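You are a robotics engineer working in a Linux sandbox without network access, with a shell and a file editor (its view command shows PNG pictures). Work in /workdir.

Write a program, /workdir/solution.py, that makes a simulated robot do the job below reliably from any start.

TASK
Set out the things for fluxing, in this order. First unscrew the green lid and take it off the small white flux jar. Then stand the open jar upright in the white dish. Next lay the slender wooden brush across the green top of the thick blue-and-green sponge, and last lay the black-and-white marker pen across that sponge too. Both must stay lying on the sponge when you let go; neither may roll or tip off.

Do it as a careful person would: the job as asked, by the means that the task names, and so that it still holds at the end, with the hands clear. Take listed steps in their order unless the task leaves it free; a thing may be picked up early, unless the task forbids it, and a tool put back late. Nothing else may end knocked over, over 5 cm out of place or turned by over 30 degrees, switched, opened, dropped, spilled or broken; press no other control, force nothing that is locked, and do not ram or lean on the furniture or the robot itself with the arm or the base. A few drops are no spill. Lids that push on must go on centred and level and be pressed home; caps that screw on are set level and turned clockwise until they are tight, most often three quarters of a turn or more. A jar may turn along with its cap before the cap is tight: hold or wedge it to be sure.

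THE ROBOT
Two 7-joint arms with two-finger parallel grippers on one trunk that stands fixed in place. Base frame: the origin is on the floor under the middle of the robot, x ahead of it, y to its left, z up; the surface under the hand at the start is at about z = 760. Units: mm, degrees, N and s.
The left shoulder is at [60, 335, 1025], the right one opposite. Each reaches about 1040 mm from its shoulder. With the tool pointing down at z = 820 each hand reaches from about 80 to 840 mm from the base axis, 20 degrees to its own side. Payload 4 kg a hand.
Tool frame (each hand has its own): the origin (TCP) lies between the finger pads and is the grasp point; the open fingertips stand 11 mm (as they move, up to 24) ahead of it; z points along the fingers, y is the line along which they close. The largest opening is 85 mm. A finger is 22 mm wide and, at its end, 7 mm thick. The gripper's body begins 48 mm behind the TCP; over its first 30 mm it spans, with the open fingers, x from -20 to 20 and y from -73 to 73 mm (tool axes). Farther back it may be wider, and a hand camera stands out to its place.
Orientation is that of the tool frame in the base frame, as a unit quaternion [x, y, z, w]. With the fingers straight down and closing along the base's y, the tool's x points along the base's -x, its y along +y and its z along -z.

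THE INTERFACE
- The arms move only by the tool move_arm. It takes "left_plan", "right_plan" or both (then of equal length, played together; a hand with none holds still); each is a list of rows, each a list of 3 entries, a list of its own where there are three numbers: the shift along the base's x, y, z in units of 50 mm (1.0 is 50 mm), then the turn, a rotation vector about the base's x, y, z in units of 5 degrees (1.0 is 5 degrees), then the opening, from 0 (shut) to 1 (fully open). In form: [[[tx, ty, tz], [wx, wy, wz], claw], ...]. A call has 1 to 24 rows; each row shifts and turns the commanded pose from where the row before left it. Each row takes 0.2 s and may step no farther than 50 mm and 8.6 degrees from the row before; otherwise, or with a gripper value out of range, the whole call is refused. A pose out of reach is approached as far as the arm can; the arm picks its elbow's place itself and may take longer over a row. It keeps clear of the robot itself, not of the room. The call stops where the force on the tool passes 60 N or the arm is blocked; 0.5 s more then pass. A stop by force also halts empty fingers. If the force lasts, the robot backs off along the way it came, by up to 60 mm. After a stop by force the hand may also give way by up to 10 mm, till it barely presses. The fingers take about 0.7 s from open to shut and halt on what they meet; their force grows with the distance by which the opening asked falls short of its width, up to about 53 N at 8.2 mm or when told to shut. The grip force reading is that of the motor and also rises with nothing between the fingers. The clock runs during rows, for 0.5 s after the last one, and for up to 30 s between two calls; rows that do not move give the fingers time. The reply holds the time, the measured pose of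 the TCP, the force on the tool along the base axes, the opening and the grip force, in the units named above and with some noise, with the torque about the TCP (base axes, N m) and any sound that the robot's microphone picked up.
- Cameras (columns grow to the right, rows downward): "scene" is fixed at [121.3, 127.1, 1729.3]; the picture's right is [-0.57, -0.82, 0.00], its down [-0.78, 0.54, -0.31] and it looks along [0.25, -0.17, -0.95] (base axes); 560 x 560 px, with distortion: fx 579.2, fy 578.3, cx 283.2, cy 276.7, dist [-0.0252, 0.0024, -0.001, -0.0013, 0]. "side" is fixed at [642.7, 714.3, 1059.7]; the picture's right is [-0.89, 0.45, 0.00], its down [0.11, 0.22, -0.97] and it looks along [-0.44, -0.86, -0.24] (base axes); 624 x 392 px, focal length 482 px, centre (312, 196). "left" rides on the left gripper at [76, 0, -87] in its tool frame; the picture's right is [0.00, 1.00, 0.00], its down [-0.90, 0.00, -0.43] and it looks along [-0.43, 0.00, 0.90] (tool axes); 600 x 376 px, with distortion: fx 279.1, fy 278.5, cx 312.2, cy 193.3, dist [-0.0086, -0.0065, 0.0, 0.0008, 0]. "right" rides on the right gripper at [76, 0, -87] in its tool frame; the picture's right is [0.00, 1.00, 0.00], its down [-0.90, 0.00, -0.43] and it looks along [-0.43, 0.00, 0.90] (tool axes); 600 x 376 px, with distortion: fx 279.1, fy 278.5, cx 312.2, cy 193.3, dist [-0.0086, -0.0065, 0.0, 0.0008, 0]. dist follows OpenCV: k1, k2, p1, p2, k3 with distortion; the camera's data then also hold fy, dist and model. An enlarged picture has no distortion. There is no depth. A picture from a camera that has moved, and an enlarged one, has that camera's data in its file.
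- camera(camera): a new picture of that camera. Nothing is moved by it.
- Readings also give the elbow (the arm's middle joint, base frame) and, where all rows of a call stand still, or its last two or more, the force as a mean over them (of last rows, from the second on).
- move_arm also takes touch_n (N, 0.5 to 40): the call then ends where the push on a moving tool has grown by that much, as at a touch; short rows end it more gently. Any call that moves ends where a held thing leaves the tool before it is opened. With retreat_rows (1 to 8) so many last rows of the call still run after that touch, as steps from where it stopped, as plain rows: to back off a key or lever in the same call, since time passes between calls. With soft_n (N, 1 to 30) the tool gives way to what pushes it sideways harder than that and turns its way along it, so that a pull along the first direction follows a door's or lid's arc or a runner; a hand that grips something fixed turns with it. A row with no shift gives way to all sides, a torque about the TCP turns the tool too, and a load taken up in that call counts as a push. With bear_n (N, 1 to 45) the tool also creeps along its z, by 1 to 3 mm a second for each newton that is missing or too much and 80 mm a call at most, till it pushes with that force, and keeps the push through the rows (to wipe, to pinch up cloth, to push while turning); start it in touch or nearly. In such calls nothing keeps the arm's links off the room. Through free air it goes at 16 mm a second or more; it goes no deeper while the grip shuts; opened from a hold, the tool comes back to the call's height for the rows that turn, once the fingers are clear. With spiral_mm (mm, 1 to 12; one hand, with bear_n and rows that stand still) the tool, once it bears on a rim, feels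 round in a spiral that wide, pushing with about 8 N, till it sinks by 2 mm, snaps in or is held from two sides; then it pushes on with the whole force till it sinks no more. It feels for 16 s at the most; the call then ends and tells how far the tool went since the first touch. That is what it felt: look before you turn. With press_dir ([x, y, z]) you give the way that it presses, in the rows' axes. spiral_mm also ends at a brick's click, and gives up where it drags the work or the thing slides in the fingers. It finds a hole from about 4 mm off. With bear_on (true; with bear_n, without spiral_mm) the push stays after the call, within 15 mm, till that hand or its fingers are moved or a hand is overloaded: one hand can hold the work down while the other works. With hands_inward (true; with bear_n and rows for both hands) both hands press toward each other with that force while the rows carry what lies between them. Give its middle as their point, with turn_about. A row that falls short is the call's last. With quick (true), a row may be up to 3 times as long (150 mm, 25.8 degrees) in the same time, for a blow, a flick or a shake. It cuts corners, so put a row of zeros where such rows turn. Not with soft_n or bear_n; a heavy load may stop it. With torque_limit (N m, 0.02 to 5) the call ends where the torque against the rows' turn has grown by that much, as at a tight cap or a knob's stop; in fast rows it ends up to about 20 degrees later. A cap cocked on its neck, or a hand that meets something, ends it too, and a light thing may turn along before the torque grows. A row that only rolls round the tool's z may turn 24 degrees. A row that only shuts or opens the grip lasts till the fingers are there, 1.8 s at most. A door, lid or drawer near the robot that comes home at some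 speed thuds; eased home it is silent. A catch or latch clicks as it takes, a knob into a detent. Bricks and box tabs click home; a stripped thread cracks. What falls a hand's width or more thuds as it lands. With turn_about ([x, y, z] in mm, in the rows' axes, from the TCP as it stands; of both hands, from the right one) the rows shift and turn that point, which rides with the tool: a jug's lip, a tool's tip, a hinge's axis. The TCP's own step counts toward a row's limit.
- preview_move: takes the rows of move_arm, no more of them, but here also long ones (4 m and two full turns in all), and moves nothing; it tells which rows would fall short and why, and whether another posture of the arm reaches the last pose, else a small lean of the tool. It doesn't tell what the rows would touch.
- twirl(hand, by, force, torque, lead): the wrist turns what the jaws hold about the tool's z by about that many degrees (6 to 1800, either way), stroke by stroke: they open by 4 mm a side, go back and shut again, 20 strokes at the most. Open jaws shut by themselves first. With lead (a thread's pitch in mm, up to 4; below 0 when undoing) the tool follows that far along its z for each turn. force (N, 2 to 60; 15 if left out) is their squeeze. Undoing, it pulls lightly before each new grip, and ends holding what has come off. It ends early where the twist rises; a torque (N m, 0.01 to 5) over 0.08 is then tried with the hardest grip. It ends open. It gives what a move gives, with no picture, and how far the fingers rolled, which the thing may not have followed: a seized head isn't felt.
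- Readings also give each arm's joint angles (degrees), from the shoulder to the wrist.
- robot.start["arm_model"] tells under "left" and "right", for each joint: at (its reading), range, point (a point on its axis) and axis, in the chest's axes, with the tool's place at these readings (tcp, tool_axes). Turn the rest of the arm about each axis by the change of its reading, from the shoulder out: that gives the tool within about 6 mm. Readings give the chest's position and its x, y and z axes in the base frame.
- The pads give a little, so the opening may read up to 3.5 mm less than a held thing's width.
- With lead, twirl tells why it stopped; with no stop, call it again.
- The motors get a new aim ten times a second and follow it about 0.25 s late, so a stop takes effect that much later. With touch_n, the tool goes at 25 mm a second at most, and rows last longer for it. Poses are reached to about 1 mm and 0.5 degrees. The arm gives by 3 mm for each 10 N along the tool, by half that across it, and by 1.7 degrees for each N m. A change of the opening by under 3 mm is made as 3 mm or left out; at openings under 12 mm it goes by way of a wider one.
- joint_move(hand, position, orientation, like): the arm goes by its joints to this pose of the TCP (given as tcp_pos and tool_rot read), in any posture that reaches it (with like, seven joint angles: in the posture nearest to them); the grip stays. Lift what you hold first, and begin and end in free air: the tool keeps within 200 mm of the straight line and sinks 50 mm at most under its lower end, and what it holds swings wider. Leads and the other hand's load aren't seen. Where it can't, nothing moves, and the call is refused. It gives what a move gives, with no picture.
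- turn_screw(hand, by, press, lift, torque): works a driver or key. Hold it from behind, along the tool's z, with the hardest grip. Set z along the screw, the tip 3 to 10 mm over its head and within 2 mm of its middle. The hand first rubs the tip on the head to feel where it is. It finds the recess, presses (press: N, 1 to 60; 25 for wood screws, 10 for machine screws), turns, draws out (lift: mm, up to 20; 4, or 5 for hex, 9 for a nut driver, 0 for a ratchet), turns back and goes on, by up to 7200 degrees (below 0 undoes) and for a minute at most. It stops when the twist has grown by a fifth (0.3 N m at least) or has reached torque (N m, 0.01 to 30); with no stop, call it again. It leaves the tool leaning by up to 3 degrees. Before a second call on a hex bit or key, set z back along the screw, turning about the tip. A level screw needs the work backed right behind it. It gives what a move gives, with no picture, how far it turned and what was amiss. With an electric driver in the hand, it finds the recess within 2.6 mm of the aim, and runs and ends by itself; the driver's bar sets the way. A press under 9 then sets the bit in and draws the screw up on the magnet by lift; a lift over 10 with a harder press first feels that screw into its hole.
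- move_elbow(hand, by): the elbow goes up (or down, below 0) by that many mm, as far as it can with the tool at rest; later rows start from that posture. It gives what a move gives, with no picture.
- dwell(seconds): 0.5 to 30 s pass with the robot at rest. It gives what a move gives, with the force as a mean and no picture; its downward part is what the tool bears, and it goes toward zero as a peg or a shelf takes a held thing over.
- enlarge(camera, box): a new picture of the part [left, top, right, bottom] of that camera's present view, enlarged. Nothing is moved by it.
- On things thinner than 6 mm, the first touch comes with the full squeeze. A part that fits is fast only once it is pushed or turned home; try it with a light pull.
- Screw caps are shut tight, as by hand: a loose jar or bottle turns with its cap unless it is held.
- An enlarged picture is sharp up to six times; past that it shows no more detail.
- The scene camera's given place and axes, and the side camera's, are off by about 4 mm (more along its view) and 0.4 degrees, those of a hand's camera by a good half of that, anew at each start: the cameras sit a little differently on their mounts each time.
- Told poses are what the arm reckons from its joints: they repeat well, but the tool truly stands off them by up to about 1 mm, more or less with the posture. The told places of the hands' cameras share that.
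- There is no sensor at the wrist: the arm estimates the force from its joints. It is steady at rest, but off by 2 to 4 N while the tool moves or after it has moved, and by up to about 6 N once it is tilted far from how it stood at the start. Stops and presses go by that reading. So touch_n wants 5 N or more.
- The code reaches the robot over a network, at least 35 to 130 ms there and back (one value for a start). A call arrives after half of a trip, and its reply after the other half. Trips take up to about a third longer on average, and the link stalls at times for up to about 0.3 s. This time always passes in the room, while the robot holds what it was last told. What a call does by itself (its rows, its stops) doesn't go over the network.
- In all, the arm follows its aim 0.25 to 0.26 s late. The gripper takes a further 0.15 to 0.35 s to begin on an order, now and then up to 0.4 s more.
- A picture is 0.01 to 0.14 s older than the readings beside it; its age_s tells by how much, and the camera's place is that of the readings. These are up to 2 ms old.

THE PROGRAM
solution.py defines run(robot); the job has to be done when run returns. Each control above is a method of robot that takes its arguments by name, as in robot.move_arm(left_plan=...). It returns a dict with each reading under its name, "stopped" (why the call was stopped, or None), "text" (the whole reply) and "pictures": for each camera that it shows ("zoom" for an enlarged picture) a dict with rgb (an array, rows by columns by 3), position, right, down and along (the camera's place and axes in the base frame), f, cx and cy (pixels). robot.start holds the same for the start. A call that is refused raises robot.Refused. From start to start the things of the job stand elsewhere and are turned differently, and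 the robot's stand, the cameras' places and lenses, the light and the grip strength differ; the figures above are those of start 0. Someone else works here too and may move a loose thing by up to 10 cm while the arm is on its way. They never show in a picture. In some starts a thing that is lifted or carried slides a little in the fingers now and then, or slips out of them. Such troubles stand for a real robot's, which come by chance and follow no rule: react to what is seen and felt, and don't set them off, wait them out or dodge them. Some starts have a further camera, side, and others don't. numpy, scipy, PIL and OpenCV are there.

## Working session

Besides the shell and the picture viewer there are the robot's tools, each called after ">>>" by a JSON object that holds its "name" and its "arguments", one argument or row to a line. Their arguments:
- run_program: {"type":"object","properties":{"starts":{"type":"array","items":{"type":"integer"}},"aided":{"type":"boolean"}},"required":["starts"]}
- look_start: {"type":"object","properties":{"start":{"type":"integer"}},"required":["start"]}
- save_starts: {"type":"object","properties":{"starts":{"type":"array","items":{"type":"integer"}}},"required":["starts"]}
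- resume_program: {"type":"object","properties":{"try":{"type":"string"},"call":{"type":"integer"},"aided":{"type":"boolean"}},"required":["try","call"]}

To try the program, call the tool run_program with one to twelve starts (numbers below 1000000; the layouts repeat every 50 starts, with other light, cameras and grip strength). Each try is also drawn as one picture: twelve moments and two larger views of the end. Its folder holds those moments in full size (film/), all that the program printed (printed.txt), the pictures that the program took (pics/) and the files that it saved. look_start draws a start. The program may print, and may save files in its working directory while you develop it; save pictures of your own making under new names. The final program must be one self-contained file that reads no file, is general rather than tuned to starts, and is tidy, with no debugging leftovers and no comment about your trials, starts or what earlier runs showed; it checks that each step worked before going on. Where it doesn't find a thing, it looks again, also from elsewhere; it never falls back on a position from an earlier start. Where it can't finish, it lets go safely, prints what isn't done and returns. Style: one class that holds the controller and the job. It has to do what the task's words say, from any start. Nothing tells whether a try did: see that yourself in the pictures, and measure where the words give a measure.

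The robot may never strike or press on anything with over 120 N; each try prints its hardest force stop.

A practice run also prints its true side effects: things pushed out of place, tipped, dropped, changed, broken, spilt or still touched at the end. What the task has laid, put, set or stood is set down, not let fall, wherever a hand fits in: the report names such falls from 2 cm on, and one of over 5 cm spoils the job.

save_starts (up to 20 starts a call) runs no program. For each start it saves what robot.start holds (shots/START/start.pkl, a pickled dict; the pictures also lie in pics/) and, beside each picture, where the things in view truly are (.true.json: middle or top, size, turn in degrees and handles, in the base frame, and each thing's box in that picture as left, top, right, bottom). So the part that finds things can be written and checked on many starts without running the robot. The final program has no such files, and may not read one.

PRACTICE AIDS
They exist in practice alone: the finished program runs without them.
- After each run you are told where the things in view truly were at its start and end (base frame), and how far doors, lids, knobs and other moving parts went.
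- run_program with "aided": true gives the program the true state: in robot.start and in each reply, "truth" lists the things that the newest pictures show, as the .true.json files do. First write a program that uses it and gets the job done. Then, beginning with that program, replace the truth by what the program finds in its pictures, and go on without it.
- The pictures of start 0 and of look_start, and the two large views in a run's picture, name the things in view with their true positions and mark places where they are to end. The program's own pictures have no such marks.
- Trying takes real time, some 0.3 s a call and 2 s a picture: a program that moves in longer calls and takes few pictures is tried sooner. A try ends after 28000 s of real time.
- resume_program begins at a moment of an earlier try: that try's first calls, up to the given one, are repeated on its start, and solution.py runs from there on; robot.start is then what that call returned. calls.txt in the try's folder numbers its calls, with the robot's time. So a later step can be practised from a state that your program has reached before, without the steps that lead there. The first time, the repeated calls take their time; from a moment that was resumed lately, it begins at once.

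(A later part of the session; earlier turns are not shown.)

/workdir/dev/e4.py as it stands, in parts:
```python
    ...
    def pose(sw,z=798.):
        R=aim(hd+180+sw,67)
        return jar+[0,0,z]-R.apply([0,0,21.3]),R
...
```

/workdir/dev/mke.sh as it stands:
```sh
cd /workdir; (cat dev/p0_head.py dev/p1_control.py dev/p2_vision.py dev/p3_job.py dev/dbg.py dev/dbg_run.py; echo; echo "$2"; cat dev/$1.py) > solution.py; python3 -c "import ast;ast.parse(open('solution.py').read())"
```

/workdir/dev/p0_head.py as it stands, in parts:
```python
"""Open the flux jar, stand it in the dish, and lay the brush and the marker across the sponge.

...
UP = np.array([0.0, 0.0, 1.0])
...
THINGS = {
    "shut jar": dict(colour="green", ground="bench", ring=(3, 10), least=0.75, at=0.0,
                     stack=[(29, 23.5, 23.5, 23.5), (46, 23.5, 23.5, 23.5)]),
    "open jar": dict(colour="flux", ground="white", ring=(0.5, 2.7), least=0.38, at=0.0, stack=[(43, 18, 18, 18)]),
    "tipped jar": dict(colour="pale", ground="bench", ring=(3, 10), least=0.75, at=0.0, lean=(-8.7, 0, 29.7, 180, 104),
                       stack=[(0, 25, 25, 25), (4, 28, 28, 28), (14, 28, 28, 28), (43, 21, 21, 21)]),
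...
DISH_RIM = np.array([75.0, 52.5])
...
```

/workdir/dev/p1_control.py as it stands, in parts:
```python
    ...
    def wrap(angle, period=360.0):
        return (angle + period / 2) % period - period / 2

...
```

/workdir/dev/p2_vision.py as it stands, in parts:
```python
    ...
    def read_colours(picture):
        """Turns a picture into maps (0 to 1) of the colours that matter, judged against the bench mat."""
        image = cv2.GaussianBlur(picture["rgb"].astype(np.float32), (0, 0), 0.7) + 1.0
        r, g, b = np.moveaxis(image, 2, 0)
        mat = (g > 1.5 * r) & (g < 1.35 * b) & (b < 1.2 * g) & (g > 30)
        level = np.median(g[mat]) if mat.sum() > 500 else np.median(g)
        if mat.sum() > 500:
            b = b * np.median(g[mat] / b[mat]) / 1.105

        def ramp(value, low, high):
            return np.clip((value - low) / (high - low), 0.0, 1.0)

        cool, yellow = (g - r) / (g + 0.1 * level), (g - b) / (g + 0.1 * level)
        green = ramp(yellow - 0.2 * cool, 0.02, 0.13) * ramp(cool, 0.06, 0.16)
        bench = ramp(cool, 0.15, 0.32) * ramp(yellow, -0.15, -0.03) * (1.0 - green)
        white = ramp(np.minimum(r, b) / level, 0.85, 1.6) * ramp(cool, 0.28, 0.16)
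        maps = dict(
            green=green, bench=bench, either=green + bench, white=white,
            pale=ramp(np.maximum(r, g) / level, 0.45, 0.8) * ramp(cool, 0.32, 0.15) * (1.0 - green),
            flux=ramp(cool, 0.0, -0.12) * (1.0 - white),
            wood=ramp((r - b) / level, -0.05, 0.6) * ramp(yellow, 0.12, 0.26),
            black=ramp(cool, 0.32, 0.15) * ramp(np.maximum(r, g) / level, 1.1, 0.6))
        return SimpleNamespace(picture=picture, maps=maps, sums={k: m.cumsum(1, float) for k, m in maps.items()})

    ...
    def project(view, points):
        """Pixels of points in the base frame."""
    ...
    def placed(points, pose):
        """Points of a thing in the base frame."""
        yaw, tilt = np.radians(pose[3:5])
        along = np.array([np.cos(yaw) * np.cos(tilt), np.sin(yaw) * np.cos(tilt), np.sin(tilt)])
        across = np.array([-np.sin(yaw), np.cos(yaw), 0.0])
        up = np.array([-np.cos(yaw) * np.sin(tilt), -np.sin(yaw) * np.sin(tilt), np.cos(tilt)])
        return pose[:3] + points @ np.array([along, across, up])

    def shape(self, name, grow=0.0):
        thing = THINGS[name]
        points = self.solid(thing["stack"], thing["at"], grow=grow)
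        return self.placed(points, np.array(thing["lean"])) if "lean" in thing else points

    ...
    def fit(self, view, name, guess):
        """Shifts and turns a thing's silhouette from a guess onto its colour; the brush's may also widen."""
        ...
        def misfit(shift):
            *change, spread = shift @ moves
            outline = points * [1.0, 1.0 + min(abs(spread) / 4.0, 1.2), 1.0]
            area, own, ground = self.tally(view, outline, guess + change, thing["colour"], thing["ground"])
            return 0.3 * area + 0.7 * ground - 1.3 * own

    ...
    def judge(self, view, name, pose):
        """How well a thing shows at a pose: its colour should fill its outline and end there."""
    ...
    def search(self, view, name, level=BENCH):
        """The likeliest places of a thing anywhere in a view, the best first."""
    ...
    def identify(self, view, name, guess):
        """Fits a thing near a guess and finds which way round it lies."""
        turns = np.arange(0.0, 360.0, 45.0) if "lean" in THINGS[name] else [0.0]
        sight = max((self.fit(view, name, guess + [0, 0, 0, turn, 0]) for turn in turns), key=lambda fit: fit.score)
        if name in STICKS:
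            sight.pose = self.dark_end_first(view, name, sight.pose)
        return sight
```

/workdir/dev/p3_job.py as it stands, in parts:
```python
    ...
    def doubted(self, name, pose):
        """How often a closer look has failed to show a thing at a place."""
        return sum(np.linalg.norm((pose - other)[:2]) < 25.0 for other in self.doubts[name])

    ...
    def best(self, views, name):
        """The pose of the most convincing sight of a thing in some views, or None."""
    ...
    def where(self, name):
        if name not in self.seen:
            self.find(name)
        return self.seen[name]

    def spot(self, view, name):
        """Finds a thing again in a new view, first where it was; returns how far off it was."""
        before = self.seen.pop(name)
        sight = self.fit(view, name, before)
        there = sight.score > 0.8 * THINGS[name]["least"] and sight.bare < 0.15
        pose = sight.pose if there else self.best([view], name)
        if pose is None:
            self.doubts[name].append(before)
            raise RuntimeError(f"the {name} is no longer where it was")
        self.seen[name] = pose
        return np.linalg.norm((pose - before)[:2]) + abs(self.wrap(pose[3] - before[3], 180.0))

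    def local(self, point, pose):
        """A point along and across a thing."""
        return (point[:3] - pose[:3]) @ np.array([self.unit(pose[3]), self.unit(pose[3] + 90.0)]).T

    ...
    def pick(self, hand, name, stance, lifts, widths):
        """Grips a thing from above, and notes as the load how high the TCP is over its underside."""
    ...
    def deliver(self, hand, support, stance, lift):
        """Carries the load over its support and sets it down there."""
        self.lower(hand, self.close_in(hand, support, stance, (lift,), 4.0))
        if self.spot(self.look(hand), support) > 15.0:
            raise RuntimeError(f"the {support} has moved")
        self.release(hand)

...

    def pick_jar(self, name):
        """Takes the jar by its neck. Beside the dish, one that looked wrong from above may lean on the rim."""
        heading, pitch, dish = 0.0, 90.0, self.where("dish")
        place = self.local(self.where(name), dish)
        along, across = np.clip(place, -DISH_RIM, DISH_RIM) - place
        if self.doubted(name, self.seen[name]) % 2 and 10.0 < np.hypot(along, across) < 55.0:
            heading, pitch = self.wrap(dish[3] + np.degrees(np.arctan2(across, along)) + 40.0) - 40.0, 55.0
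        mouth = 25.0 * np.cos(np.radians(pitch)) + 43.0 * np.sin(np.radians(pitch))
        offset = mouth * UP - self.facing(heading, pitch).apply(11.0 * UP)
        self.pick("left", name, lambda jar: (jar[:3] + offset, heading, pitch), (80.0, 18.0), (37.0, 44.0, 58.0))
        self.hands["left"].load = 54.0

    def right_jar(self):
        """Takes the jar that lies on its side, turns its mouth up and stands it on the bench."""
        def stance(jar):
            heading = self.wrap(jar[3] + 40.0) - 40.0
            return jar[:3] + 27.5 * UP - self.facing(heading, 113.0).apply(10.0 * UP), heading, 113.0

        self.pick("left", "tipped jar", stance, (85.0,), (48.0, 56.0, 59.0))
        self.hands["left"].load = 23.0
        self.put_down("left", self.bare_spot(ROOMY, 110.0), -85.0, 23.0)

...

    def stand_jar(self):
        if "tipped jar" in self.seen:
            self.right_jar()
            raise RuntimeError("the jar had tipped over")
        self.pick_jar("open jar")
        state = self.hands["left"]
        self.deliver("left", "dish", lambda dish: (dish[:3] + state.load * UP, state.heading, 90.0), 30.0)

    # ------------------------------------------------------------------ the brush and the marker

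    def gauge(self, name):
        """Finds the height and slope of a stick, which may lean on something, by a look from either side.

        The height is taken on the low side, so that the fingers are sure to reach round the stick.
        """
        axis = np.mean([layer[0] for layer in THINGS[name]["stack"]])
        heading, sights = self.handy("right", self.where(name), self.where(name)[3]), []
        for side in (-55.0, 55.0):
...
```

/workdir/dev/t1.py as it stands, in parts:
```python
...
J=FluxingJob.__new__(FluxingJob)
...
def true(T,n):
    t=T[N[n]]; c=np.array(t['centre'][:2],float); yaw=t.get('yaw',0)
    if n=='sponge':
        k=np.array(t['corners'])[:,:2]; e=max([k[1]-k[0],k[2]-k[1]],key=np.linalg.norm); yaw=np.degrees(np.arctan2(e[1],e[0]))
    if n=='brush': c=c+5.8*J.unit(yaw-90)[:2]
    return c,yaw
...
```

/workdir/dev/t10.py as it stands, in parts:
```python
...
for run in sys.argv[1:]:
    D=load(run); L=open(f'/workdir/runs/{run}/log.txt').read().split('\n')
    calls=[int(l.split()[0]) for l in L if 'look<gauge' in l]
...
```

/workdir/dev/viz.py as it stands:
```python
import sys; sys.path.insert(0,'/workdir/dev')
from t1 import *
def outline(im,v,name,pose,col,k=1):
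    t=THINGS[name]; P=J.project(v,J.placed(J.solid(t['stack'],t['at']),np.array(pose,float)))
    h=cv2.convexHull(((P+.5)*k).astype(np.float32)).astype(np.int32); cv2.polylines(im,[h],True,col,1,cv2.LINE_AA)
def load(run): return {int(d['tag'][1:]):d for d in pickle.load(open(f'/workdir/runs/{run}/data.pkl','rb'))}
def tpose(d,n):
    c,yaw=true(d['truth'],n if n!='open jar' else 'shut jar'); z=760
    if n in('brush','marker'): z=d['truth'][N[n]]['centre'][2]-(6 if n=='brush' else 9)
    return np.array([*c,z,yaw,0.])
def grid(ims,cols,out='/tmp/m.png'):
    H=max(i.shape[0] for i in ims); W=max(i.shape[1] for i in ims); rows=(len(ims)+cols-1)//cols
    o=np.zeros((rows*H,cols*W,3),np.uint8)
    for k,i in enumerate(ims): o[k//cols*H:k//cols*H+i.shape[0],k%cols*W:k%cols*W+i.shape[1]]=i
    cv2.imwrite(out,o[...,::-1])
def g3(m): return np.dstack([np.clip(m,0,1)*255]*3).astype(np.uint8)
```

```bash
cd /workdir/runs; for s in 0 3 5 6; do echo == $s; grep -E 'TRUE jar|Setback|DROP|FOUND (open|tipped|shut)|RESTING' 020_start$s/log.txt | awk '/DROP/{f=1} f' | uniq | cut -c7-110 | sed 's/\.0//g' | head -44 | tr '\n' ';'; echo; done; awk '/Setback: sabotage/{f++} f>=1' 020_start0/log.txt | cut -c1-170 | head -50
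```

```text
== 0
T DROP open jar 65 moving;TRUE jar [444, 198, 790] 89 34;T Setback: sabotage;FOUND open jar [439.8, 196.7, 760, 0, 0];T Setback: the open jar is no longer where it was;FOUND open jar [439.7, 196.7, 760, 0, 0];TRUE jar [444, 195, 790] 86 35;TRUE jar [444, 196, 814] 86 35;TRUE jar [433, 195, 814] 86 34;TRUE jar [430, 194, 815] 86 34;T Setback: the left hand cannot reach [391. 196. 843.];TRUE jar [428, 194, 850] 86 34;TRUE jar [427, 219, 850] 86 34;TRUE jar [428, 223, 851] 86 34;TRUE jar [428, 227, 852] 86 33;T Setback: the left hand cannot reach [402. 320. 878.];TRUE jar [428, 233, 851] 86 33;TRUE jar [429, 238, 852] 87 33;TRUE jar [429, 243, 852] 87 33;T Setback: the left hand cannot reach [402. 320. 878.];TRUE jar [430, 251, 853] 87 32;TRUE jar [430, 256, 854] 87 32;TRUE jar [429, 259, 854] 87 32;T Setback: the left hand cannot reach [402. 320. 878.];TRUE jar [430, 264, 854] 87 32;TRUE jar [430, 273, 854] 86 31;TRUE jar [429, 276, 855] 86 31;T Setback: the left hand cannot reach [402. 320. 878.];TRUE jar [428, 283, 854] 87 31;TRUE jar [428, 287, 854] 87 31;TRUE jar [428, 290, 854] 87 31;T Setback: the left hand cannot reach [402. 320. 878.];TRUE jar [427, 297, 854] 87 30;TRUE jar [426, 303, 854] 87 30;TRUE jar [426, 305, 854] 87 30;T Setback: the left hand cannot reach [402. 320. 878.];TRUE jar [424, 308, 853] 87 29;TRUE jar [424, 310, 853] 87 29;TRUE jar [423, 312, 853] 87 29;T Setback: the left hand cannot reach [402. 320. 878.];TRUE jar [422, 314, 853] 87 29;TRUE jar [421, 316, 851] 87 29;T Setback: the left hand cannot reach [402. 320. 878.];TRUE jar [419, 318, 851] 87 28;
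== 3
T DROP open jar 63 moving;TRUE jar [461, 148, 785] 99 0;T Setback: sabotage;FOUND open jar [460.7, 143.7, 760, 0, 0];TRUE jar [462, 146, 785] 103 0;TRUE jar [460, 147, 812] 103 0;TRUE jar [345, 152, 813] 103 0;T DROP open jar 49 moving;TRUE jar [370, 167, 785] 69 104;T Setback: sabotage;FOUND tipped jar [380.4, 163.2, 760, 175.5, 0];T Setback: the tipped jar is no longer where it was;FOUND tipped jar [380.3, 162.7, 760, 174.7, 0];T Setback: the tipped jar is no longer where it was;T Setback: the open jar is not to be seen;FOUND tipped jar [380.8, 163.5, 760, 175.1, 0];T Setback: the tipped jar is no longer where it was;FOUND tipped jar [381, 162.8, 760, 173.4, 0];T Setback: the tipped jar is no longer where it was;T Setback: the open jar is not to be seen;FOUND tipped jar [380.7, 163.4, 760, 175, 0];T Setback: the tipped jar is no longer where it was;FOUND tipped jar [381.1, 162.6, 760, 171.7, 0];T Setback: the tipped jar is no longer where it was;T Setback: the open jar is not to be seen;FOUND tipped jar [380.9, 163.1, 760, 174.3, 0];
== 5
T DROP open jar 67 still;TRUE jar [453, 199, 810] 90 0;TRUE jar [443, 199, 790] 90 33;T Setback: sabotage;FOUND open jar [446.2, 209.1, 760, 0, 0];T Setback: the open jar is no longer where it was;FOUND open jar [435.1, 199.1, 760, 0, 0];TRUE jar [443, 199, 814] 89 33;T DROP open jar 48 still;TRUE jar [485, 205, 809] 89 2;TRUE jar [501, 196, 785] 119 0;T Setback: sabotage;FOUND open jar [501.5, 191.6, 760, 0, 0];TRUE jar [500, 196, 813] 119 0;TRUE jar [403, 158, 811] 119 0;T DROP open jar 65 moving;TRUE jar [506, 185, 785] 124 0;T Setback: sabotage;FOUND open jar [507.7, 180.7, 760, 0, 0];TRUE jar [506, 185, 814] 124 0;TRUE jar [441, 130, 812] 124 0;T DROP open jar 46 still;TRUE jar [501, 181, 813] 124 0;TRUE jar [500, 181, 785]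 125 0;T Setback: sabotage;FOUND open jar [500.9, 177.1, 760, 0, 0];TRUE jar [500, 181, 812] 126 0;TRUE jar [537, 210, 813] 126 0;TRUE jar [523, 200, 813] 126 0;TRUE jar [523, 199, 785] 126 0;FOUND open jar [524.6, 194.8, 760, 0, 0];RESTING open jar [ 0.1 -3.4];FOUND open jar [524.6, 194.8, 760, 0, 0];RESTING open jar [ 0.2 -3.4];FOUND open jar [524.6, 194.7, 760, 0, 0];RESTING open jar [ 0.2 -3.4];
== 6
T DROP open jar 60 moving;TRUE jar [492, 247, 781] 84 0;T Setback: sabotage;FOUND open jar [492.8, 245, 760, 0, 0];TRUE jar [492, 246, 810] 84 0;TRUE jar [430, 245, 810] 84 0;T DROP open jar 53 still;TRUE jar [511, 247, 811] 84 0;TRUE jar [461, 247, 786] 92 104;T Setback: sabotage;FOUND tipped jar [466.9, 245.1, 760, 183.1, 0];TRUE jar [462, 247, 835] 92 104;TRUE jar [440, 355, 857] 178 14;TRUE jar [442, 356, 853] 178 14;TRUE jar [441, 356, 809] 178 14;TRUE jar [441, 356, 786] 178 14;TRUE jar [441, 362, 781] 178 0;T Setback: the jar had tipped over;FOUND open jar [433, 359, 760, 0, 0];TRUE jar [442, 361, 810] 178 0;T DROP open jar 47 moving;TRUE jar [559, 288, 785] 160 0;T Setback: sabotage;FOUND open jar [561.1, 284.3, 760, 0, 0];TRUE jar [560, 286, 786] 163 1;TRUE jar [559, 286, 813] 163 1;TRUE jar [540, 375, 811] 163 1;T DROP open jar 52 moving;TRUE jar [559, 291, 785] 155 0;T Setback: sabotage;FOUND open jar [560.9, 287.4, 760, 0, 0];TRUE jar [559, 290, 785] 157 0;TRUE jar [560, 290, 813] 157 0;TRUE jar [568, 247, 814] 157 0;TRUE jar [574, 248, 813] 157 0;TRUE jar [575, 248, 785] 157 0;FOUND open jar [577.4, 243.5, 760, 0, 0];RESTING open jar [-1.4 -2.3];FOUND open jar [577.3, 243.5, 760, 0, 0];RESTING open jar [-1.4 -2.3];FOUND open jar [577.3, 243.6, 760, 0, 0];RESTING open jar [-1.4 -2.3];
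  PRINT Setback: sabotage
67 grip<let_go L t 114.0 [521.2, 198.8, 844.1] F [1.3, 0.6, 1.7] w 0.0 J [96, 15, 49, -28]  
68 grip<release<let_go L t 115.2 [521.2, 198.8, 844.1] F [1.1, 0.6, 1.8] w 14.8 J [96, 15, 49, -28]  
69 move<rise<park<survey L t 116.5 [520.9, 198.5, 921.3] F [0.9, 1.2, -0.1] w 14.8 J [90, 13, 61, -27]  
70 park<survey L t 120.4 [400.0, 430.5, 1050.4] F [0.8, 0.3, 0.1] w 14.8 J [119, -14, 48, 33]  
71 look<survey camera {'camera': 'scene'}
72 look<survey camera {'camera': 'left'}
73 look<survey camera {'camera': 'right'}
      FOUND open jar [439.8, 196.7, 760.0, 0.0, 0.0]
      FOUND dish [526.1, 197.9, 760.0, 89.6, 0.0]
74 grip<pick<pick2<pick_jar L t 123.3 [400.2, 430.2, 1050.2] F [0.6, 0.3, -0.1] w 66.4 J [119, -14, 48, 33]  
75 move<reach<close_in<pick L t 125.9 [439.3, 195.8, 893.7] F [1.1, 0.8, 1.0] w 66.4 J [108, 11, 49, -30]  
76 look<close_in<pick<pick2 camera {'camera': 'left'}
  PRINT sight open jar 0.34 0.07 0.35
      SEEN open jar [425.0, 196.2, 760.0, 0.0, 0.0]
77 move<reach<close_in<pick L t 127.3 [424.4, 195.4, 831.1] F [0.8, 2.2, 1.2] w 66.4 J [114, 14, 37, -33]  
78 look<close_in<pick<pick2 camera {'camera': 'left'}
  PRINT Setback: the open jar is no longer where it was
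79 move<rise<park<survey L t 129.0 [424.0, 195.6, 919.4] F [0.8, 0.1, 2.1] w 66.0 J [108, 9, 53, -29]  
80 park<survey L t 132.9 [399.7, 430.6, 1050.4] F [1.8, 1.0, 1.0] w 66.4 J [119, -14, 48, 33]  
81 look<survey camera {'camera': 'scene'}
82 look<survey camera {'camera': 'left'}
83 look<survey camera {'camera': 'right'}
      FOUND open jar [439.7, 196.7, 760.0, 0.0, 0.0]
      FOUND dish [526.1, 197.9, 760.0, 89.6, 0.0]
84 grip<pick<pick2<pick_jar L t 135.1 [399.9, 430.3, 1050.2] F [1.8, 0.8, 1.3] w 66.4 J [119, -14, 48, 33]  
85 move<reach<close_in<pick L t 139.5 [433.2, 195.4, 897.6] F [1.8, 0.0, 0.3] w 66.4 J [139, 98, 34, -126]  
86 look<close_in<pick<pick2 camera {'camera': 'left'}
  PRINT sight open jar 0.57 0.12 0.5
      SEEN open jar [432.8, 196.4, 760.0, 0.0, 0.0]
87 move<reach<close_in<pick L t 141.0 [426.7, 195.4, 835.5] F [0.8, 0.9, 2.5] w 66.4 J [144, 117, 49, -148]  
88 look<close_in<pick<pick2 camera {'camera': 'left'}
  PRINT sight open jar 0.57 0.1 0.46
      SEEN open jar [434.0, 196.6, 760.0, 0.0, 0.0]
89 move<reach<close_in<pick L t 141.8 [428.3, 195.9, 835.8] F [1.0, 1.8, 2.4] w 66.4 J [144, 117, 49, -148]  
90 move<feel<lower<pick L t 143.6 [428.0, 195.1, 818.6] F [3.7, -0.4, 1.0] w 66.4 J [145, 116, 62, -146]  
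91 grip<pick<pick2<pick_jar L t 145.5 [427.6, 195.9, 818.3] F [1.9, -1.3, 0.3] w 41.2 J [145, 117, 62, -146]  
      TRUE jar [444.0, 195.0, 790.0] 86.0 35
92 move<rise<deliver2<stand_jar L t 146.4 [427.8, 195.8, 842.2] F [1.4, -0.6, 0.2] w 41.2 J [144, 111, 57, -141]  
      TRUE jar [444.0, 196.0, 814.0] 86.0 35
93 move<reach<deliver2<stand_jar L t 148.8 [416.6, 194.6, 842.2] F [-0.9, 1.2, -1.4] w 41.2 J [145, 104, 90, -134]  
      TRUE jar [433.0, 195.0, 814.0] 86.0 34
94 move<reach<deliver2<stand_jar L t 149.6 [413.8, 194.3, 843.0] F [-0.7, -0.8, -1.8] w 41.2 J [145, 103, 90, -135]  
      TRUE jar [430.0, 194.0, 815.0] 86.0 34
95 move<reach<deliver2<stand_jar L t 150.3 [412.4, 194.0, 843.0] F [-0.3, -0.7, -0.2] w 41.2 J [145, 103, 91, -135]  
  PRINT Setback: the left hand cannot reach [391. 196. 843.]
96 grip<let_go L t 151.1 [412.5, 193.9, 843.1] F [0.0, -0.7, -0.3] w 41.2 J [145, 103, 91, -135]  
97 move<rise<put_down<let_go L t 152.1 [412.2, 193.7, 877.8] F [1.6, -0.6, 1.4] w 41.2 J [143, 96, 88, -130]  
      TRUE jar [428.0, 194.0, 850.0] 86.0 34
98 move<reach<put_down<let_go L t 153.3 [411.2, 219.6, 878.5] F [1.0, -0.1, 0.9] w 41.2 J [145, 98, 73, -128]  
```

```bash
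cd /workdir/dev; grep -n -A7 'FOUND tipped' ../runs/020_start3/log.txt | cut -c1-160 | head -12; grep -A26 'FOUND tipped' ../runs/020_start6/log.txt | cut -c1-160 | head -34; cat > /tmp/v.py <<'E'
import sys; sys.path.insert(0,'/workdir/dev')
from viz import *
import re
ims=[]
for run in ('020_start3','020_start6','019_start0'):
    D=load(run); L=open(f'/workdir/runs/{run}/log.txt').read().split('\n')
    i=[k for k,l in enumerate(L) if 'FOUND tipped' in l][0]; pose=np.array(eval(L[i][L[i].index('['):]))
    c=[int(l.split()[0]) for l in L[i:] if 'look<close_in' in l][0]
    v=J.read_colours(D[c]['pic']); s=J.fit(v,'tipped jar',pose); print(run,c,pose,s,D[c]['truth']['flux jar']['centre'])
    for im in (D[c]['pic']['rgb'].copy(),g3(v.maps['pale'])):
        P=J.project(v,J.placed(J.shape('tipped jar'),s.pose)); cv2.polylines(im,[cv2.convexHull(P.astype(np.float32)).astype(np.int32)],True,(255,0,0),1); ims.append(im[:260,150:470])
grid(ims,6)
E
python3 /tmp/v.py
```

```text
146:      FOUND tipped jar [380.4, 163.2, 760.0, 175.5, 0.0]
147-93 grip<pick<pick2<right_jar L t 151.8 [400.2, 430.0, 1050.3] F [1.5, 1.0, 1.7] w 78.3 J [119, -14, 48, 33]  
148-94 move<reach<close_in<pick L t 157.2 [380.1, 201.7, 905.6] F [0.7, 0.9, 1.9] w 78.3 J [127, 31, 37, 98]  
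149-95 move<reach<close_in<pick L t 158.6 [377.5, 164.1, 881.9] F [1.3, 1.2, 1.6] w 78.3 J [136, 57, 21, 92]  
150-96 look<close_in<pick<pick2 camera {'camera': 'left'}
151-  PRINT Setback: the tipped jar is no longer where it was
152-97 move<rise<park<survey L t 160.4 [378.0, 163.7, 920.7] F [0.7, 0.3, 1.6] w 78.3 J [132, 39, 27, 112]  
153-98 park<survey L t 165.1 [400.0, 430.2, 1050.1] F [0.7, 0.1, 1.0] w 78.3 J [119, -14, 48, 34]  
--
158:      FOUND tipped jar [380.3, 162.7, 760.0, 174.7, 0.0]
159-102 grip<pick<pick2<right_jar L t 169.6 [400.1, 430.0, 1049.9] F [0.8, 0.0, 1.2] w 78.3 J [119, -14, 48, 34]  
160-103 move<reach<close_in<pick L t 175.0 [380.7, 201.9, 905.8] F [0.1, 0.0, 1.4] w 78.3 J [127, 32, 37, 98]  
      FOUND tipped jar [466.9, 245.1, 760.0, 183.1, 0.0]
93 grip<pick<pick2<right_jar L t 157.1 [400.4, 430.2, 1049.9] F [1.3, -2.9, -1.7] w 78.1 J [119, -14, 48, 33]  
94 move<reach<close_in<pick L t 162.5 [455.1, 263.9, 901.4] F [1.0, 0.3, 0.5] w 78.1 J [122, 32, 33, 111]  
95 move<reach<close_in<pick L t 163.7 [462.0, 243.0, 882.8] F [-1.3, 0.3, 0.3] w 78.1 J [129, 47, 18, 114]  
96 look<close_in<pick<pick2 camera {'camera': 'left'}
  PRINT sight tipped jar 0.76 0.01 0.71
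      SEEN tipped jar [473.2, 248.0, 760.0, 180.3, 0.0]
97 move<reach<close_in<pick L t 164.6 [468.9, 247.0, 882.6] F [0.3, -1.5, 0.4] w 78.1 J [128, 46, 18, 120]  
98 look<close_in<pick<pick2 camera {'camera': 'left'}
  PRINT sight tipped jar 0.82 0.02 0.76
      SEEN tipped jar [473.3, 248.4, 760.0, 180.8, 0.0]
99 move<reach<close_in<pick L t 165.6 [468.9, 246.8, 882.5] F [-0.4, -0.5, -0.9] w 78.1 J [128, 46, 18, 119]  
100 move<feel<lower<pick L t 171.0 [468.5, 246.9, 812.8] F [0.5, 0.4, -0.1] w 78.1 J [134, 63, -7, 99]  
101 move<feel<lower<pick L t 172.6 [468.3, 247.2, 798.7] F [1.4, -0.5, 2.7] w 78.1 J [134, 59, -12, 102]  
102 grip<pick<pick2<right_jar L t 174.6 [468.3, 247.2, 798.6] F [1.7, -0.7, 3.0] w 55.1 J [134, 59, -12, 102]  
103 move<rise<put_down<right_jar L t 175.8 [468.3, 247.2, 848.4] F [0.3, -0.4, -0.9] w 55.1 J [131, 62, 10, 103]  
      TRUE jar [462.0, 247.0, 835.0] 92.0 104
104 move<reach<put_down<right_jar L t 180.3 [439.6, 368.7, 850.0] F [2.2, -2.8, -2.5] w 55.1 J [98, -22, 66, 136]  
      TRUE jar [440.0, 355.0, 857.0] 178.0 14
105 move<reach<put_down<right_jar L t 181.1 [440.7, 369.9, 846.5] F [0.9, -1.6, -0.4] w 55.1 J [98, -22, 66, 136]  
      TRUE jar [442.0, 356.0, 853.0] 178.0 14
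106 move<put_down<right_jar<stand_jar L t 182.5 [440.2, 369.8, 802.2] F [1.8, -1.1, -1.3] w 55.1 J [97, -20, 63, 138]  
      TRUE jar [441.0, 356.0, 809.0] 178.0 14
107 move<feel<lower<put_down L t 184.7 [440.5, 369.6, 779.3] F [1.9, -0.3, 2.5] w 55.1 J [95, -20, 62, 139]  
      TRUE jar [441.0, 356.0, 786.0] 178.0 14
108 grip<release<put_down<right_jar L t 185.8 [440.4, 369.7, 777.9] F [1.1, -1.9, 1.0] w 67.3 J [95, -19, 62, 139]  
      TRUE jar [441.0, 362.0, 781.0] 178.0 0
020_start3 96 [380.4 163.2 760.  175.5   0. ] namespace(pose=array([393.61703877, 165.57174045, 760.        , 172.68766664,
         0.        ]), score=np.float64(0.5633088853062034), bare=np.float64(0.0011633550679706205), clear=np.float64(0.5530835871325671)) [370.0, 167.0, 785.0]
020_start6 96 [466.9 245.1 760.  183.1   0. ] namespace(pose=array([473.37245753, 248.02514238, 760.        , 180.59736817,
         0.        ]), score=np.float64(0.758875994871943), bare=np.float64(0.013062388823547879), clear=np.float64(0.7095712100718736)) [462.0, 247.0, 785.0]
019_start0 83 [429.2 196.1 760.  183.7   0. ] namespace(pose=array([429.6730554 , 199.77223409, 760.        , 180.39651781,
         0.        ]), score=np.float64(0.6977020849855875), bare=np.float64(0.018160992552683525), clear=np.float64(0.7193794089955056)) [416.0, 198.0, 785.0]
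```

View /tmp/m.png

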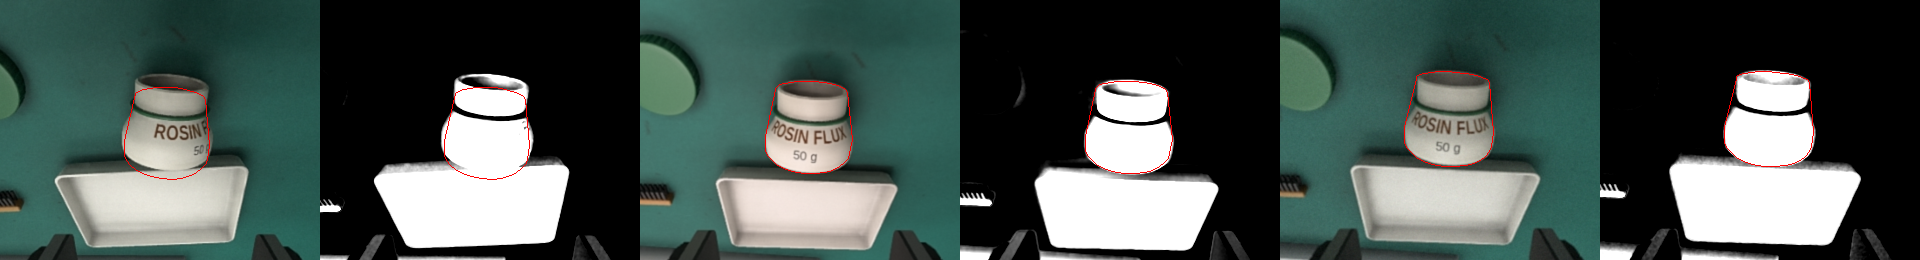

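```bash
cd /workdir/dev; python3 - <<'E'
s=open('p2_vision.py').read()
def rep(a,b):
    global s
    assert s.count(a)==1,a
    s=s.replace(a,b)
rep('''            *change, spread = shift @ moves
''','''            *change, spread = shift @ moves
            if name == "tipped jar":
                return -self.judge(view, name, guess + change).score
''')
rep('''if "lean" in THINGS[name] else [0.0]''','''if name == "tipped jar" else [0.0]''')
rep('''pale=ramp(np.maximum(r, g) / level, 0.45, 0.8)''','''pale=ramp(np.maximum(r, g) / level, 0.3, 0.6)''')
open('p2_vision.py','w').write(s)
E
cat > t12.py <<'E'
from viz import *
for run in ('020_start3','020_start6','019_start0','015_start0','015_start4'):
    D=load(run); seen=set()
    for c,d in D.items():
        t=d['truth']['flux jar']
        if not 95<t.get('tilt',0)<110: continue
        key=(d['cam'],tuple(np.round(np.array(d['pic']['position'])/40)))
        if key in seen or d['cam']=='right' or len(seen)>4: continue
        seen.add(key); v=J.read_colours(d['pic']); t0=time.time()
        S=J.search(v,'tipped jar'); dish=np.array(d['truth']['weighing dish']['centre'][:2])
        o=[(tuple(int(x) for x in (s.pose[:2]-t['centre'][:2]).round()),int(s.pose[3]%360),round(float(s.score),2),round(float(s.clear),2)) for s in S if s.score>0.3 and np.linalg.norm(s.pose[:2]-dish)<220][:3]
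        print(run,c,d['cam'],np.round(d['pic']['position']),o,round(time.time()-t0,1))
E
python3 t12.py
```

```text
020_start3 90 scene [ 284.  237. 1661.] [((13, 0), 177, 0.81, 0.97)] 2.8
020_start3 91 left [ 432.  430. 1162.] [((297, 69), 91, 1.19, -0.44), ((11, -4), 173, 0.87, 0.95)] 3.0
020_start3 96 left [274. 171. 934.] [((14, -1), 171, 0.66, 0.73)] 3.6
020_start3 112 left [ 352.  180. 1042.] [((12, -3), 174, 0.88, 0.95)] 3.1
020_start3 118 left [ 552.  100. 1042.] [((242, -25), 161, 0.57, 0.62), ((80, -55), 253, 0.57, 0.6), ((127, -58), 282, 0.53, 0.59)] 2.8
020_start6 90 scene [  90.   -9. 1696.] [((-7, 9), 270, 0.91, 0.97)] 2.6
020_start6 91 left [ 432.  430. 1162.] [((11, -2), 186, 0.86, 0.87), ((219, -181), 215, 0.78, -0.57)] 3.3
020_start6 96 left [358. 237. 934.] [((10, 1), 179, 0.74, 0.76)] 3.2
019_start0 77 scene [ 121.  127. 1729.] [((19, -2), 179, 0.92, 0.95)] 2.7
019_start0 78 left [ 432.  429. 1162.] [((14, -1), 186, 0.91, 0.97)] 2.8
019_start0 83 left [321. 187. 934.] [((12, 2), 180, 0.7, 0.77)] 3.0
019_start0 85 left [321. 198. 900.] [((13, 2), 180, 0.55, 0.63)] 3.1
019_start0 104 left [ 495.  179. 1028.] [((12, -2), 180, 0.95, 1.0)] 3.0
015_start0 88 scene [ 121.  127. 1729.] [((18, -2), 179, 0.92, 0.94)] 2.5
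015_start0 89 left [ 432.  430. 1162.] [((13, -2), 184, 0.91, 0.66), ((113, -6), 335, 0.5, 0.51)] 2.6
015_start0 93 left [484. 129. 982.] [((70, -11), 274, 1.0, 0.41), ((12, -2), 182, 0.93, 1.0), ((71, 75), 273, 0.87, 0.46)] 2.8
015_start0 108 left [ 496.  180. 1028.] [((12, -2), 182, 0.94, 1.0)] 2.8
015_start0 114 left [ 695.   97. 1027.] [((12, -4), 179, 0.95, 0.78), ((82, -24), 357, 0.68, 0.47), ((300, 95), 320, 0.63, 0.35)] 2.9
015_start4 107 scene [ 367. -103. 1710.] [((-2, 6), 268, 0.9, 0.96)] 2.7
015_start4 108 left [ 431.  430. 1162.] [((10, -2), 183, 0.88, 0.94), ((221, -100), 49, 0.71, -1.35)] 2.9
015_start4 111 left [ 496.  181. 1028.] [((11, -2), 179, 0.93, 1.0)] 2.7
015_start4 117 left [ 696.  102. 1028.] [((249, 4), 271, 0.72, -0.04)] 3.1
015_start4 126 left [ 574.  401. 1028.] [((119, 59), 2, 0.76, 0.1), ((10, -3), 177, 0.73, 0.61)] 2.8
```

```bash
cd /workdir/dev; python3 - <<'E'
s=open('p2_vision.py').read()
def rep(a,b):
    global s
    assert s.count(a)==1,a
    s=s.replace(a,b)
rep('''            if name == "tipped jar":
                return -self.judge(view, name, guess + change).score
''','')
open('p2_vision.py','w').write(s)
E
python3 t12.py
```

```text
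020_start3 90 scene [ 284.  237. 1661.] [((13, 0), 175, 0.75, 0.89)] 0.8
020_start3 91 left [ 432.  430. 1162.] [((10, -3), 175, 0.87, 0.96)] 0.8
020_start3 96 left [274. 171. 934.] [((18, -1), 173, 0.58, 0.62)] 0.9
020_start3 112 left [ 352.  180. 1042.] [((12, -3), 171, 0.87, 0.92)] 0.9
020_start3 118 left [ 552.  100. 1042.] [((82, -18), 113, 0.42, 0.33), ((66, -64), 0, 0.4, 0.4)] 1.0
020_start6 90 scene [  90.   -9. 1696.] [((5, -2), 183, 0.89, 0.92)] 0.8
020_start6 91 left [ 432.  430. 1162.] [((12, -2), 184, 0.85, 0.84), ((218, -183), 86, 0.64, -0.07)] 1.0
020_start6 96 left [358. 237. 934.] [((205, -181), 273, 0.72, 0.55), ((12, 1), 180, 0.69, 0.7)] 0.7
019_start0 77 scene [ 121.  127. 1729.] [((18, -2), 180, 0.91, 0.93)] 0.6
019_start0 78 left [ 432.  429. 1162.] [((13, -2), 183, 0.91, 0.96)] 0.6
019_start0 83 left [321. 187. 934.] [((14, 2), 180, 0.65, 0.7)] 0.7
019_start0 85 left [321. 198. 900.] [((14, 2), 180, 0.53, 0.6)] 0.8
019_start0 104 left [ 495.  179. 1028.] [((12, -2), 179, 0.95, 1.0), ((-112, -17), 235, 0.65, 0.25)] 1.0
015_start0 88 scene [ 121.  127. 1729.] [((17, -2), 181, 0.91, 0.92)] 0.7
015_start0 89 left [ 432.  430. 1162.] [((13, -3), 184, 0.9, 0.64), ((111, -5), 333, 0.47, 0.47)] 0.8
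015_start0 93 left [484. 129. 982.] [((12, -2), 181, 0.93, 1.0), ((74, 74), 270, 0.85, 0.43), ((73, -2), 276, 0.77, 0.26)] 0.8
015_start0 108 left [ 496.  180. 1028.] [((12, -2), 181, 0.94, 1.0), ((-117, 40), 114, 0.63, 0.26)] 1.0
015_start0 114 left [ 695.   97. 1027.] [((13, -3), 182, 0.94, 0.77), ((296, 98), 317, 0.61, 0.36), ((132, 48), 91, 0.45, 0.41)] 0.9
015_start4 107 scene [ 367. -103. 1710.] [((9, -5), 177, 0.89, 0.9)] 0.8
015_start4 108 left [ 431.  430. 1162.] [((11, -3), 183, 0.88, 0.94), ((219, -91), 50, 0.61, -0.17)] 1.1
015_start4 111 left [ 496.  181. 1028.] [((11, -1), 181, 0.93, 1.0)] 1.0
015_start4 117 left [ 696.  102. 1028.] [((251, -17), 104, 0.62, 0.28)] 0.9
015_start4 126 left [ 574.  401. 1028.] [((10, -2), 182, 0.72, 0.6), ((123, 48), 55, 0.52, 0.08)] 1.0
```

```bash
cd /workdir/dev; python3 - <<'E'
s=open('p3_job.py').read()
def rep(a,b):
    global s
    assert s.count(a)==1,a
    s=s.replace(a,b)
rep('''        there = sight.score > 0.8 * THINGS[name]["least"] and sight.bare < 0.15
        pose = sight.pose if there else self.best([view], name)
''','''        pose = sight.pose if sight.score > 0.3 and sight.bare < 0.15 else self.best([view], name)
''')
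a=s.index('    def pick_jar(self'); b=s.index('    def right_jar(self')
s=s[:a]+'''    def pick_jar(self, name, heading=0.0):
        self.pick("left", name, lambda jar: (jar[:3] + 54.0 * UP, heading, 90.0), (80.0, 18.0), (37.0, 44.0, 58.0))

'''+s[b:]
a=s.index('    def stand_jar(self'); b=s.index('    # ------------------------------------------------------------------ the brush')
s=s[:a]+'''    def stand_jar(self):
        """Stands the open jar in the middle of the dish.

        If it is right beside the dish and its mouth did not show at a close look, it leans on the rim:
        then the camera goes to the side that it leans to, and the hand turns it upright on the way.
        """
        if "tipped jar" in self.seen:
            self.right_jar()
            raise RuntimeError("the jar had tipped over")
        heading, pitch, jar, dish = 0.0, 90.0, self.where("open jar"), self.where("dish")
        along, across = self.local(jar, dish) - np.clip(self.local(jar, dish), -DISH_RIM, DISH_RIM)
        if self.doubted("open jar", jar) % 2 and 10.0 < np.hypot(along, across) < 55.0:
            heading, pitch = self.wrap(dish[3] + np.degrees(np.arctan2(across, along)) + 40.0) - 40.0, 55.0
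        self.pick_jar("open jar", heading)
        self.deliver("left", "dish", lambda pose: (pose[:3] + self.hands["left"].load * UP, heading, pitch), 30.0)

'''+s[b:]
open('p3_job.py','w').write(s)
E
python3 - <<'E'
import sys; sys.path.insert(0,'/workdir/dev')
import json,glob
for s in range(20):
    T={}
    for f in glob.glob(f'/workdir/shots/{s}/pics/*.true.json'):
        j=json.load(open(f)); j=j if isinstance(j,list) else j.get('things',j)
        for k in j: T[k['name']]=k
    if T: print(s,[(n[:6],[int(x) for x in T[n]['centre'][:2]],T[n].get('yaw')) for n in('flux jar','flux brush','bench sponge','marker pen') if n in T])
E
sh mke.sh e8 'DROPS={"open jar":(3,50,72)}; ONLY="jar"; MOVING=0.6; MAXR=12; SEED=0'
```

```text
0 [('flux j', [400, 200], 90.0), ('flux b', [509, 0], 90.0), ('bench ', [352, -337], None), ('marker', [476, -182], 109.0)]
1 [('flux j', [350, 250], 90.0), ('flux b', [459, 50], 90.0), ('bench ', [314, -113], None), ('marker', [304, 42], 103.0)]
2 [('flux j', [350, 200], 90.0), ('flux b', [459, 0], 90.0), ('bench ', [390, -418], None), ('marker', [333, -128], -115.0)]
3 [('flux j', [350, 150], 90.0), ('flux b', [459, -50], 90.0), ('bench ', [327, -240], None), ('marker', [323, -96], -81.0)]
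4 [('flux j', [450, 150], 90.0), ('flux b', [559, -50], 90.0), ('bench ', [528, -184], None), ('marker', [415, -205], -56.0)]
5 [('flux j', [400, 200], 90.0), ('flux b', [509, 0], 90.0), ('bench ', [434, -344], None), ('marker', [334, 161], -81.0)]
6 [('flux j', [450, 250], 90.0), ('flux b', [559, 50], 90.0), ('bench ', [396, -198], None), ('marker', [421, -20], -9.0)]
7 [('flux j', [450, 200], 90.0), ('flux b', [559, 0], 90.0), ('bench ', [467, -143], None), ('marker', [565, -219], 74.0)]
8 [('flux j', [400, 150], 90.0), ('flux b', [509, -50], 90.0), ('bench ', [404, -446], None), ('marker', [357, -213], -55.0)]
9 [('flux j', [400, 250], 90.0), ('flux b', [509, 50], 90.0), ('bench ', [502, -283], None), ('marker', [359, 6], 21.0)]
10 [('flux j', [350, 150], 90.0), ('flux b', [459, -50], 90.0), ('bench ', [370, -25], None), ('marker', [322, -215], -170.0)]
11 [('flux j', [450, 150], 90.0), ('flux b', [559, -50], 90.0), ('bench ', [618, -316], None), ('marker', [485, -98], 81.0)]
12 [('flux j', [350, 250], 90.0), ('flux b', [459, 50], 90.0), ('bench ', [353, -356], None), ('marker', [322, -56], -26.0)]
13 [('flux j', [400, 150], 90.0), ('flux b', [509, -50], 90.0), ('bench ', [523, -454], None), ('marker', [362, -69], -39.0)]
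14 [('flux j', [400, 200], 90.0), ('flux b', [509, 0], 90.0), ('bench ', [496, -394], None), ('marker', [386, -10], -145.0)]
15 [('flux j', [350, 250], 90.0), ('flux b', [459, 50], 90.0), ('bench ', [361, -103], None), ('marker', [369, 125], 81.0)]
16 [('flux j', [400, 150], 90.0), ('flux b', [509, -50], 90.0), ('bench ', [544, -360], None), ('marker', [348, -218], -131.0)]
17 [('flux j', [400, 200], 90.0), ('flux b', [509, 0], 90.0), ('bench ', [534, -148], None), ('marker', [384, -158], -141.0)]
18 [('flux j', [400, 250], 90.0), ('flux b', [509, 50], 90.0), ('bench ', [450, -239], None), ('marker', [536, -116], 8.0)]
19 [('flux j', [350, 200], 90.0), ('flux b', [459, 0], 90.0), ('bench ', [341, -146], None), ('marker', [358, -26], -6.0)]
```

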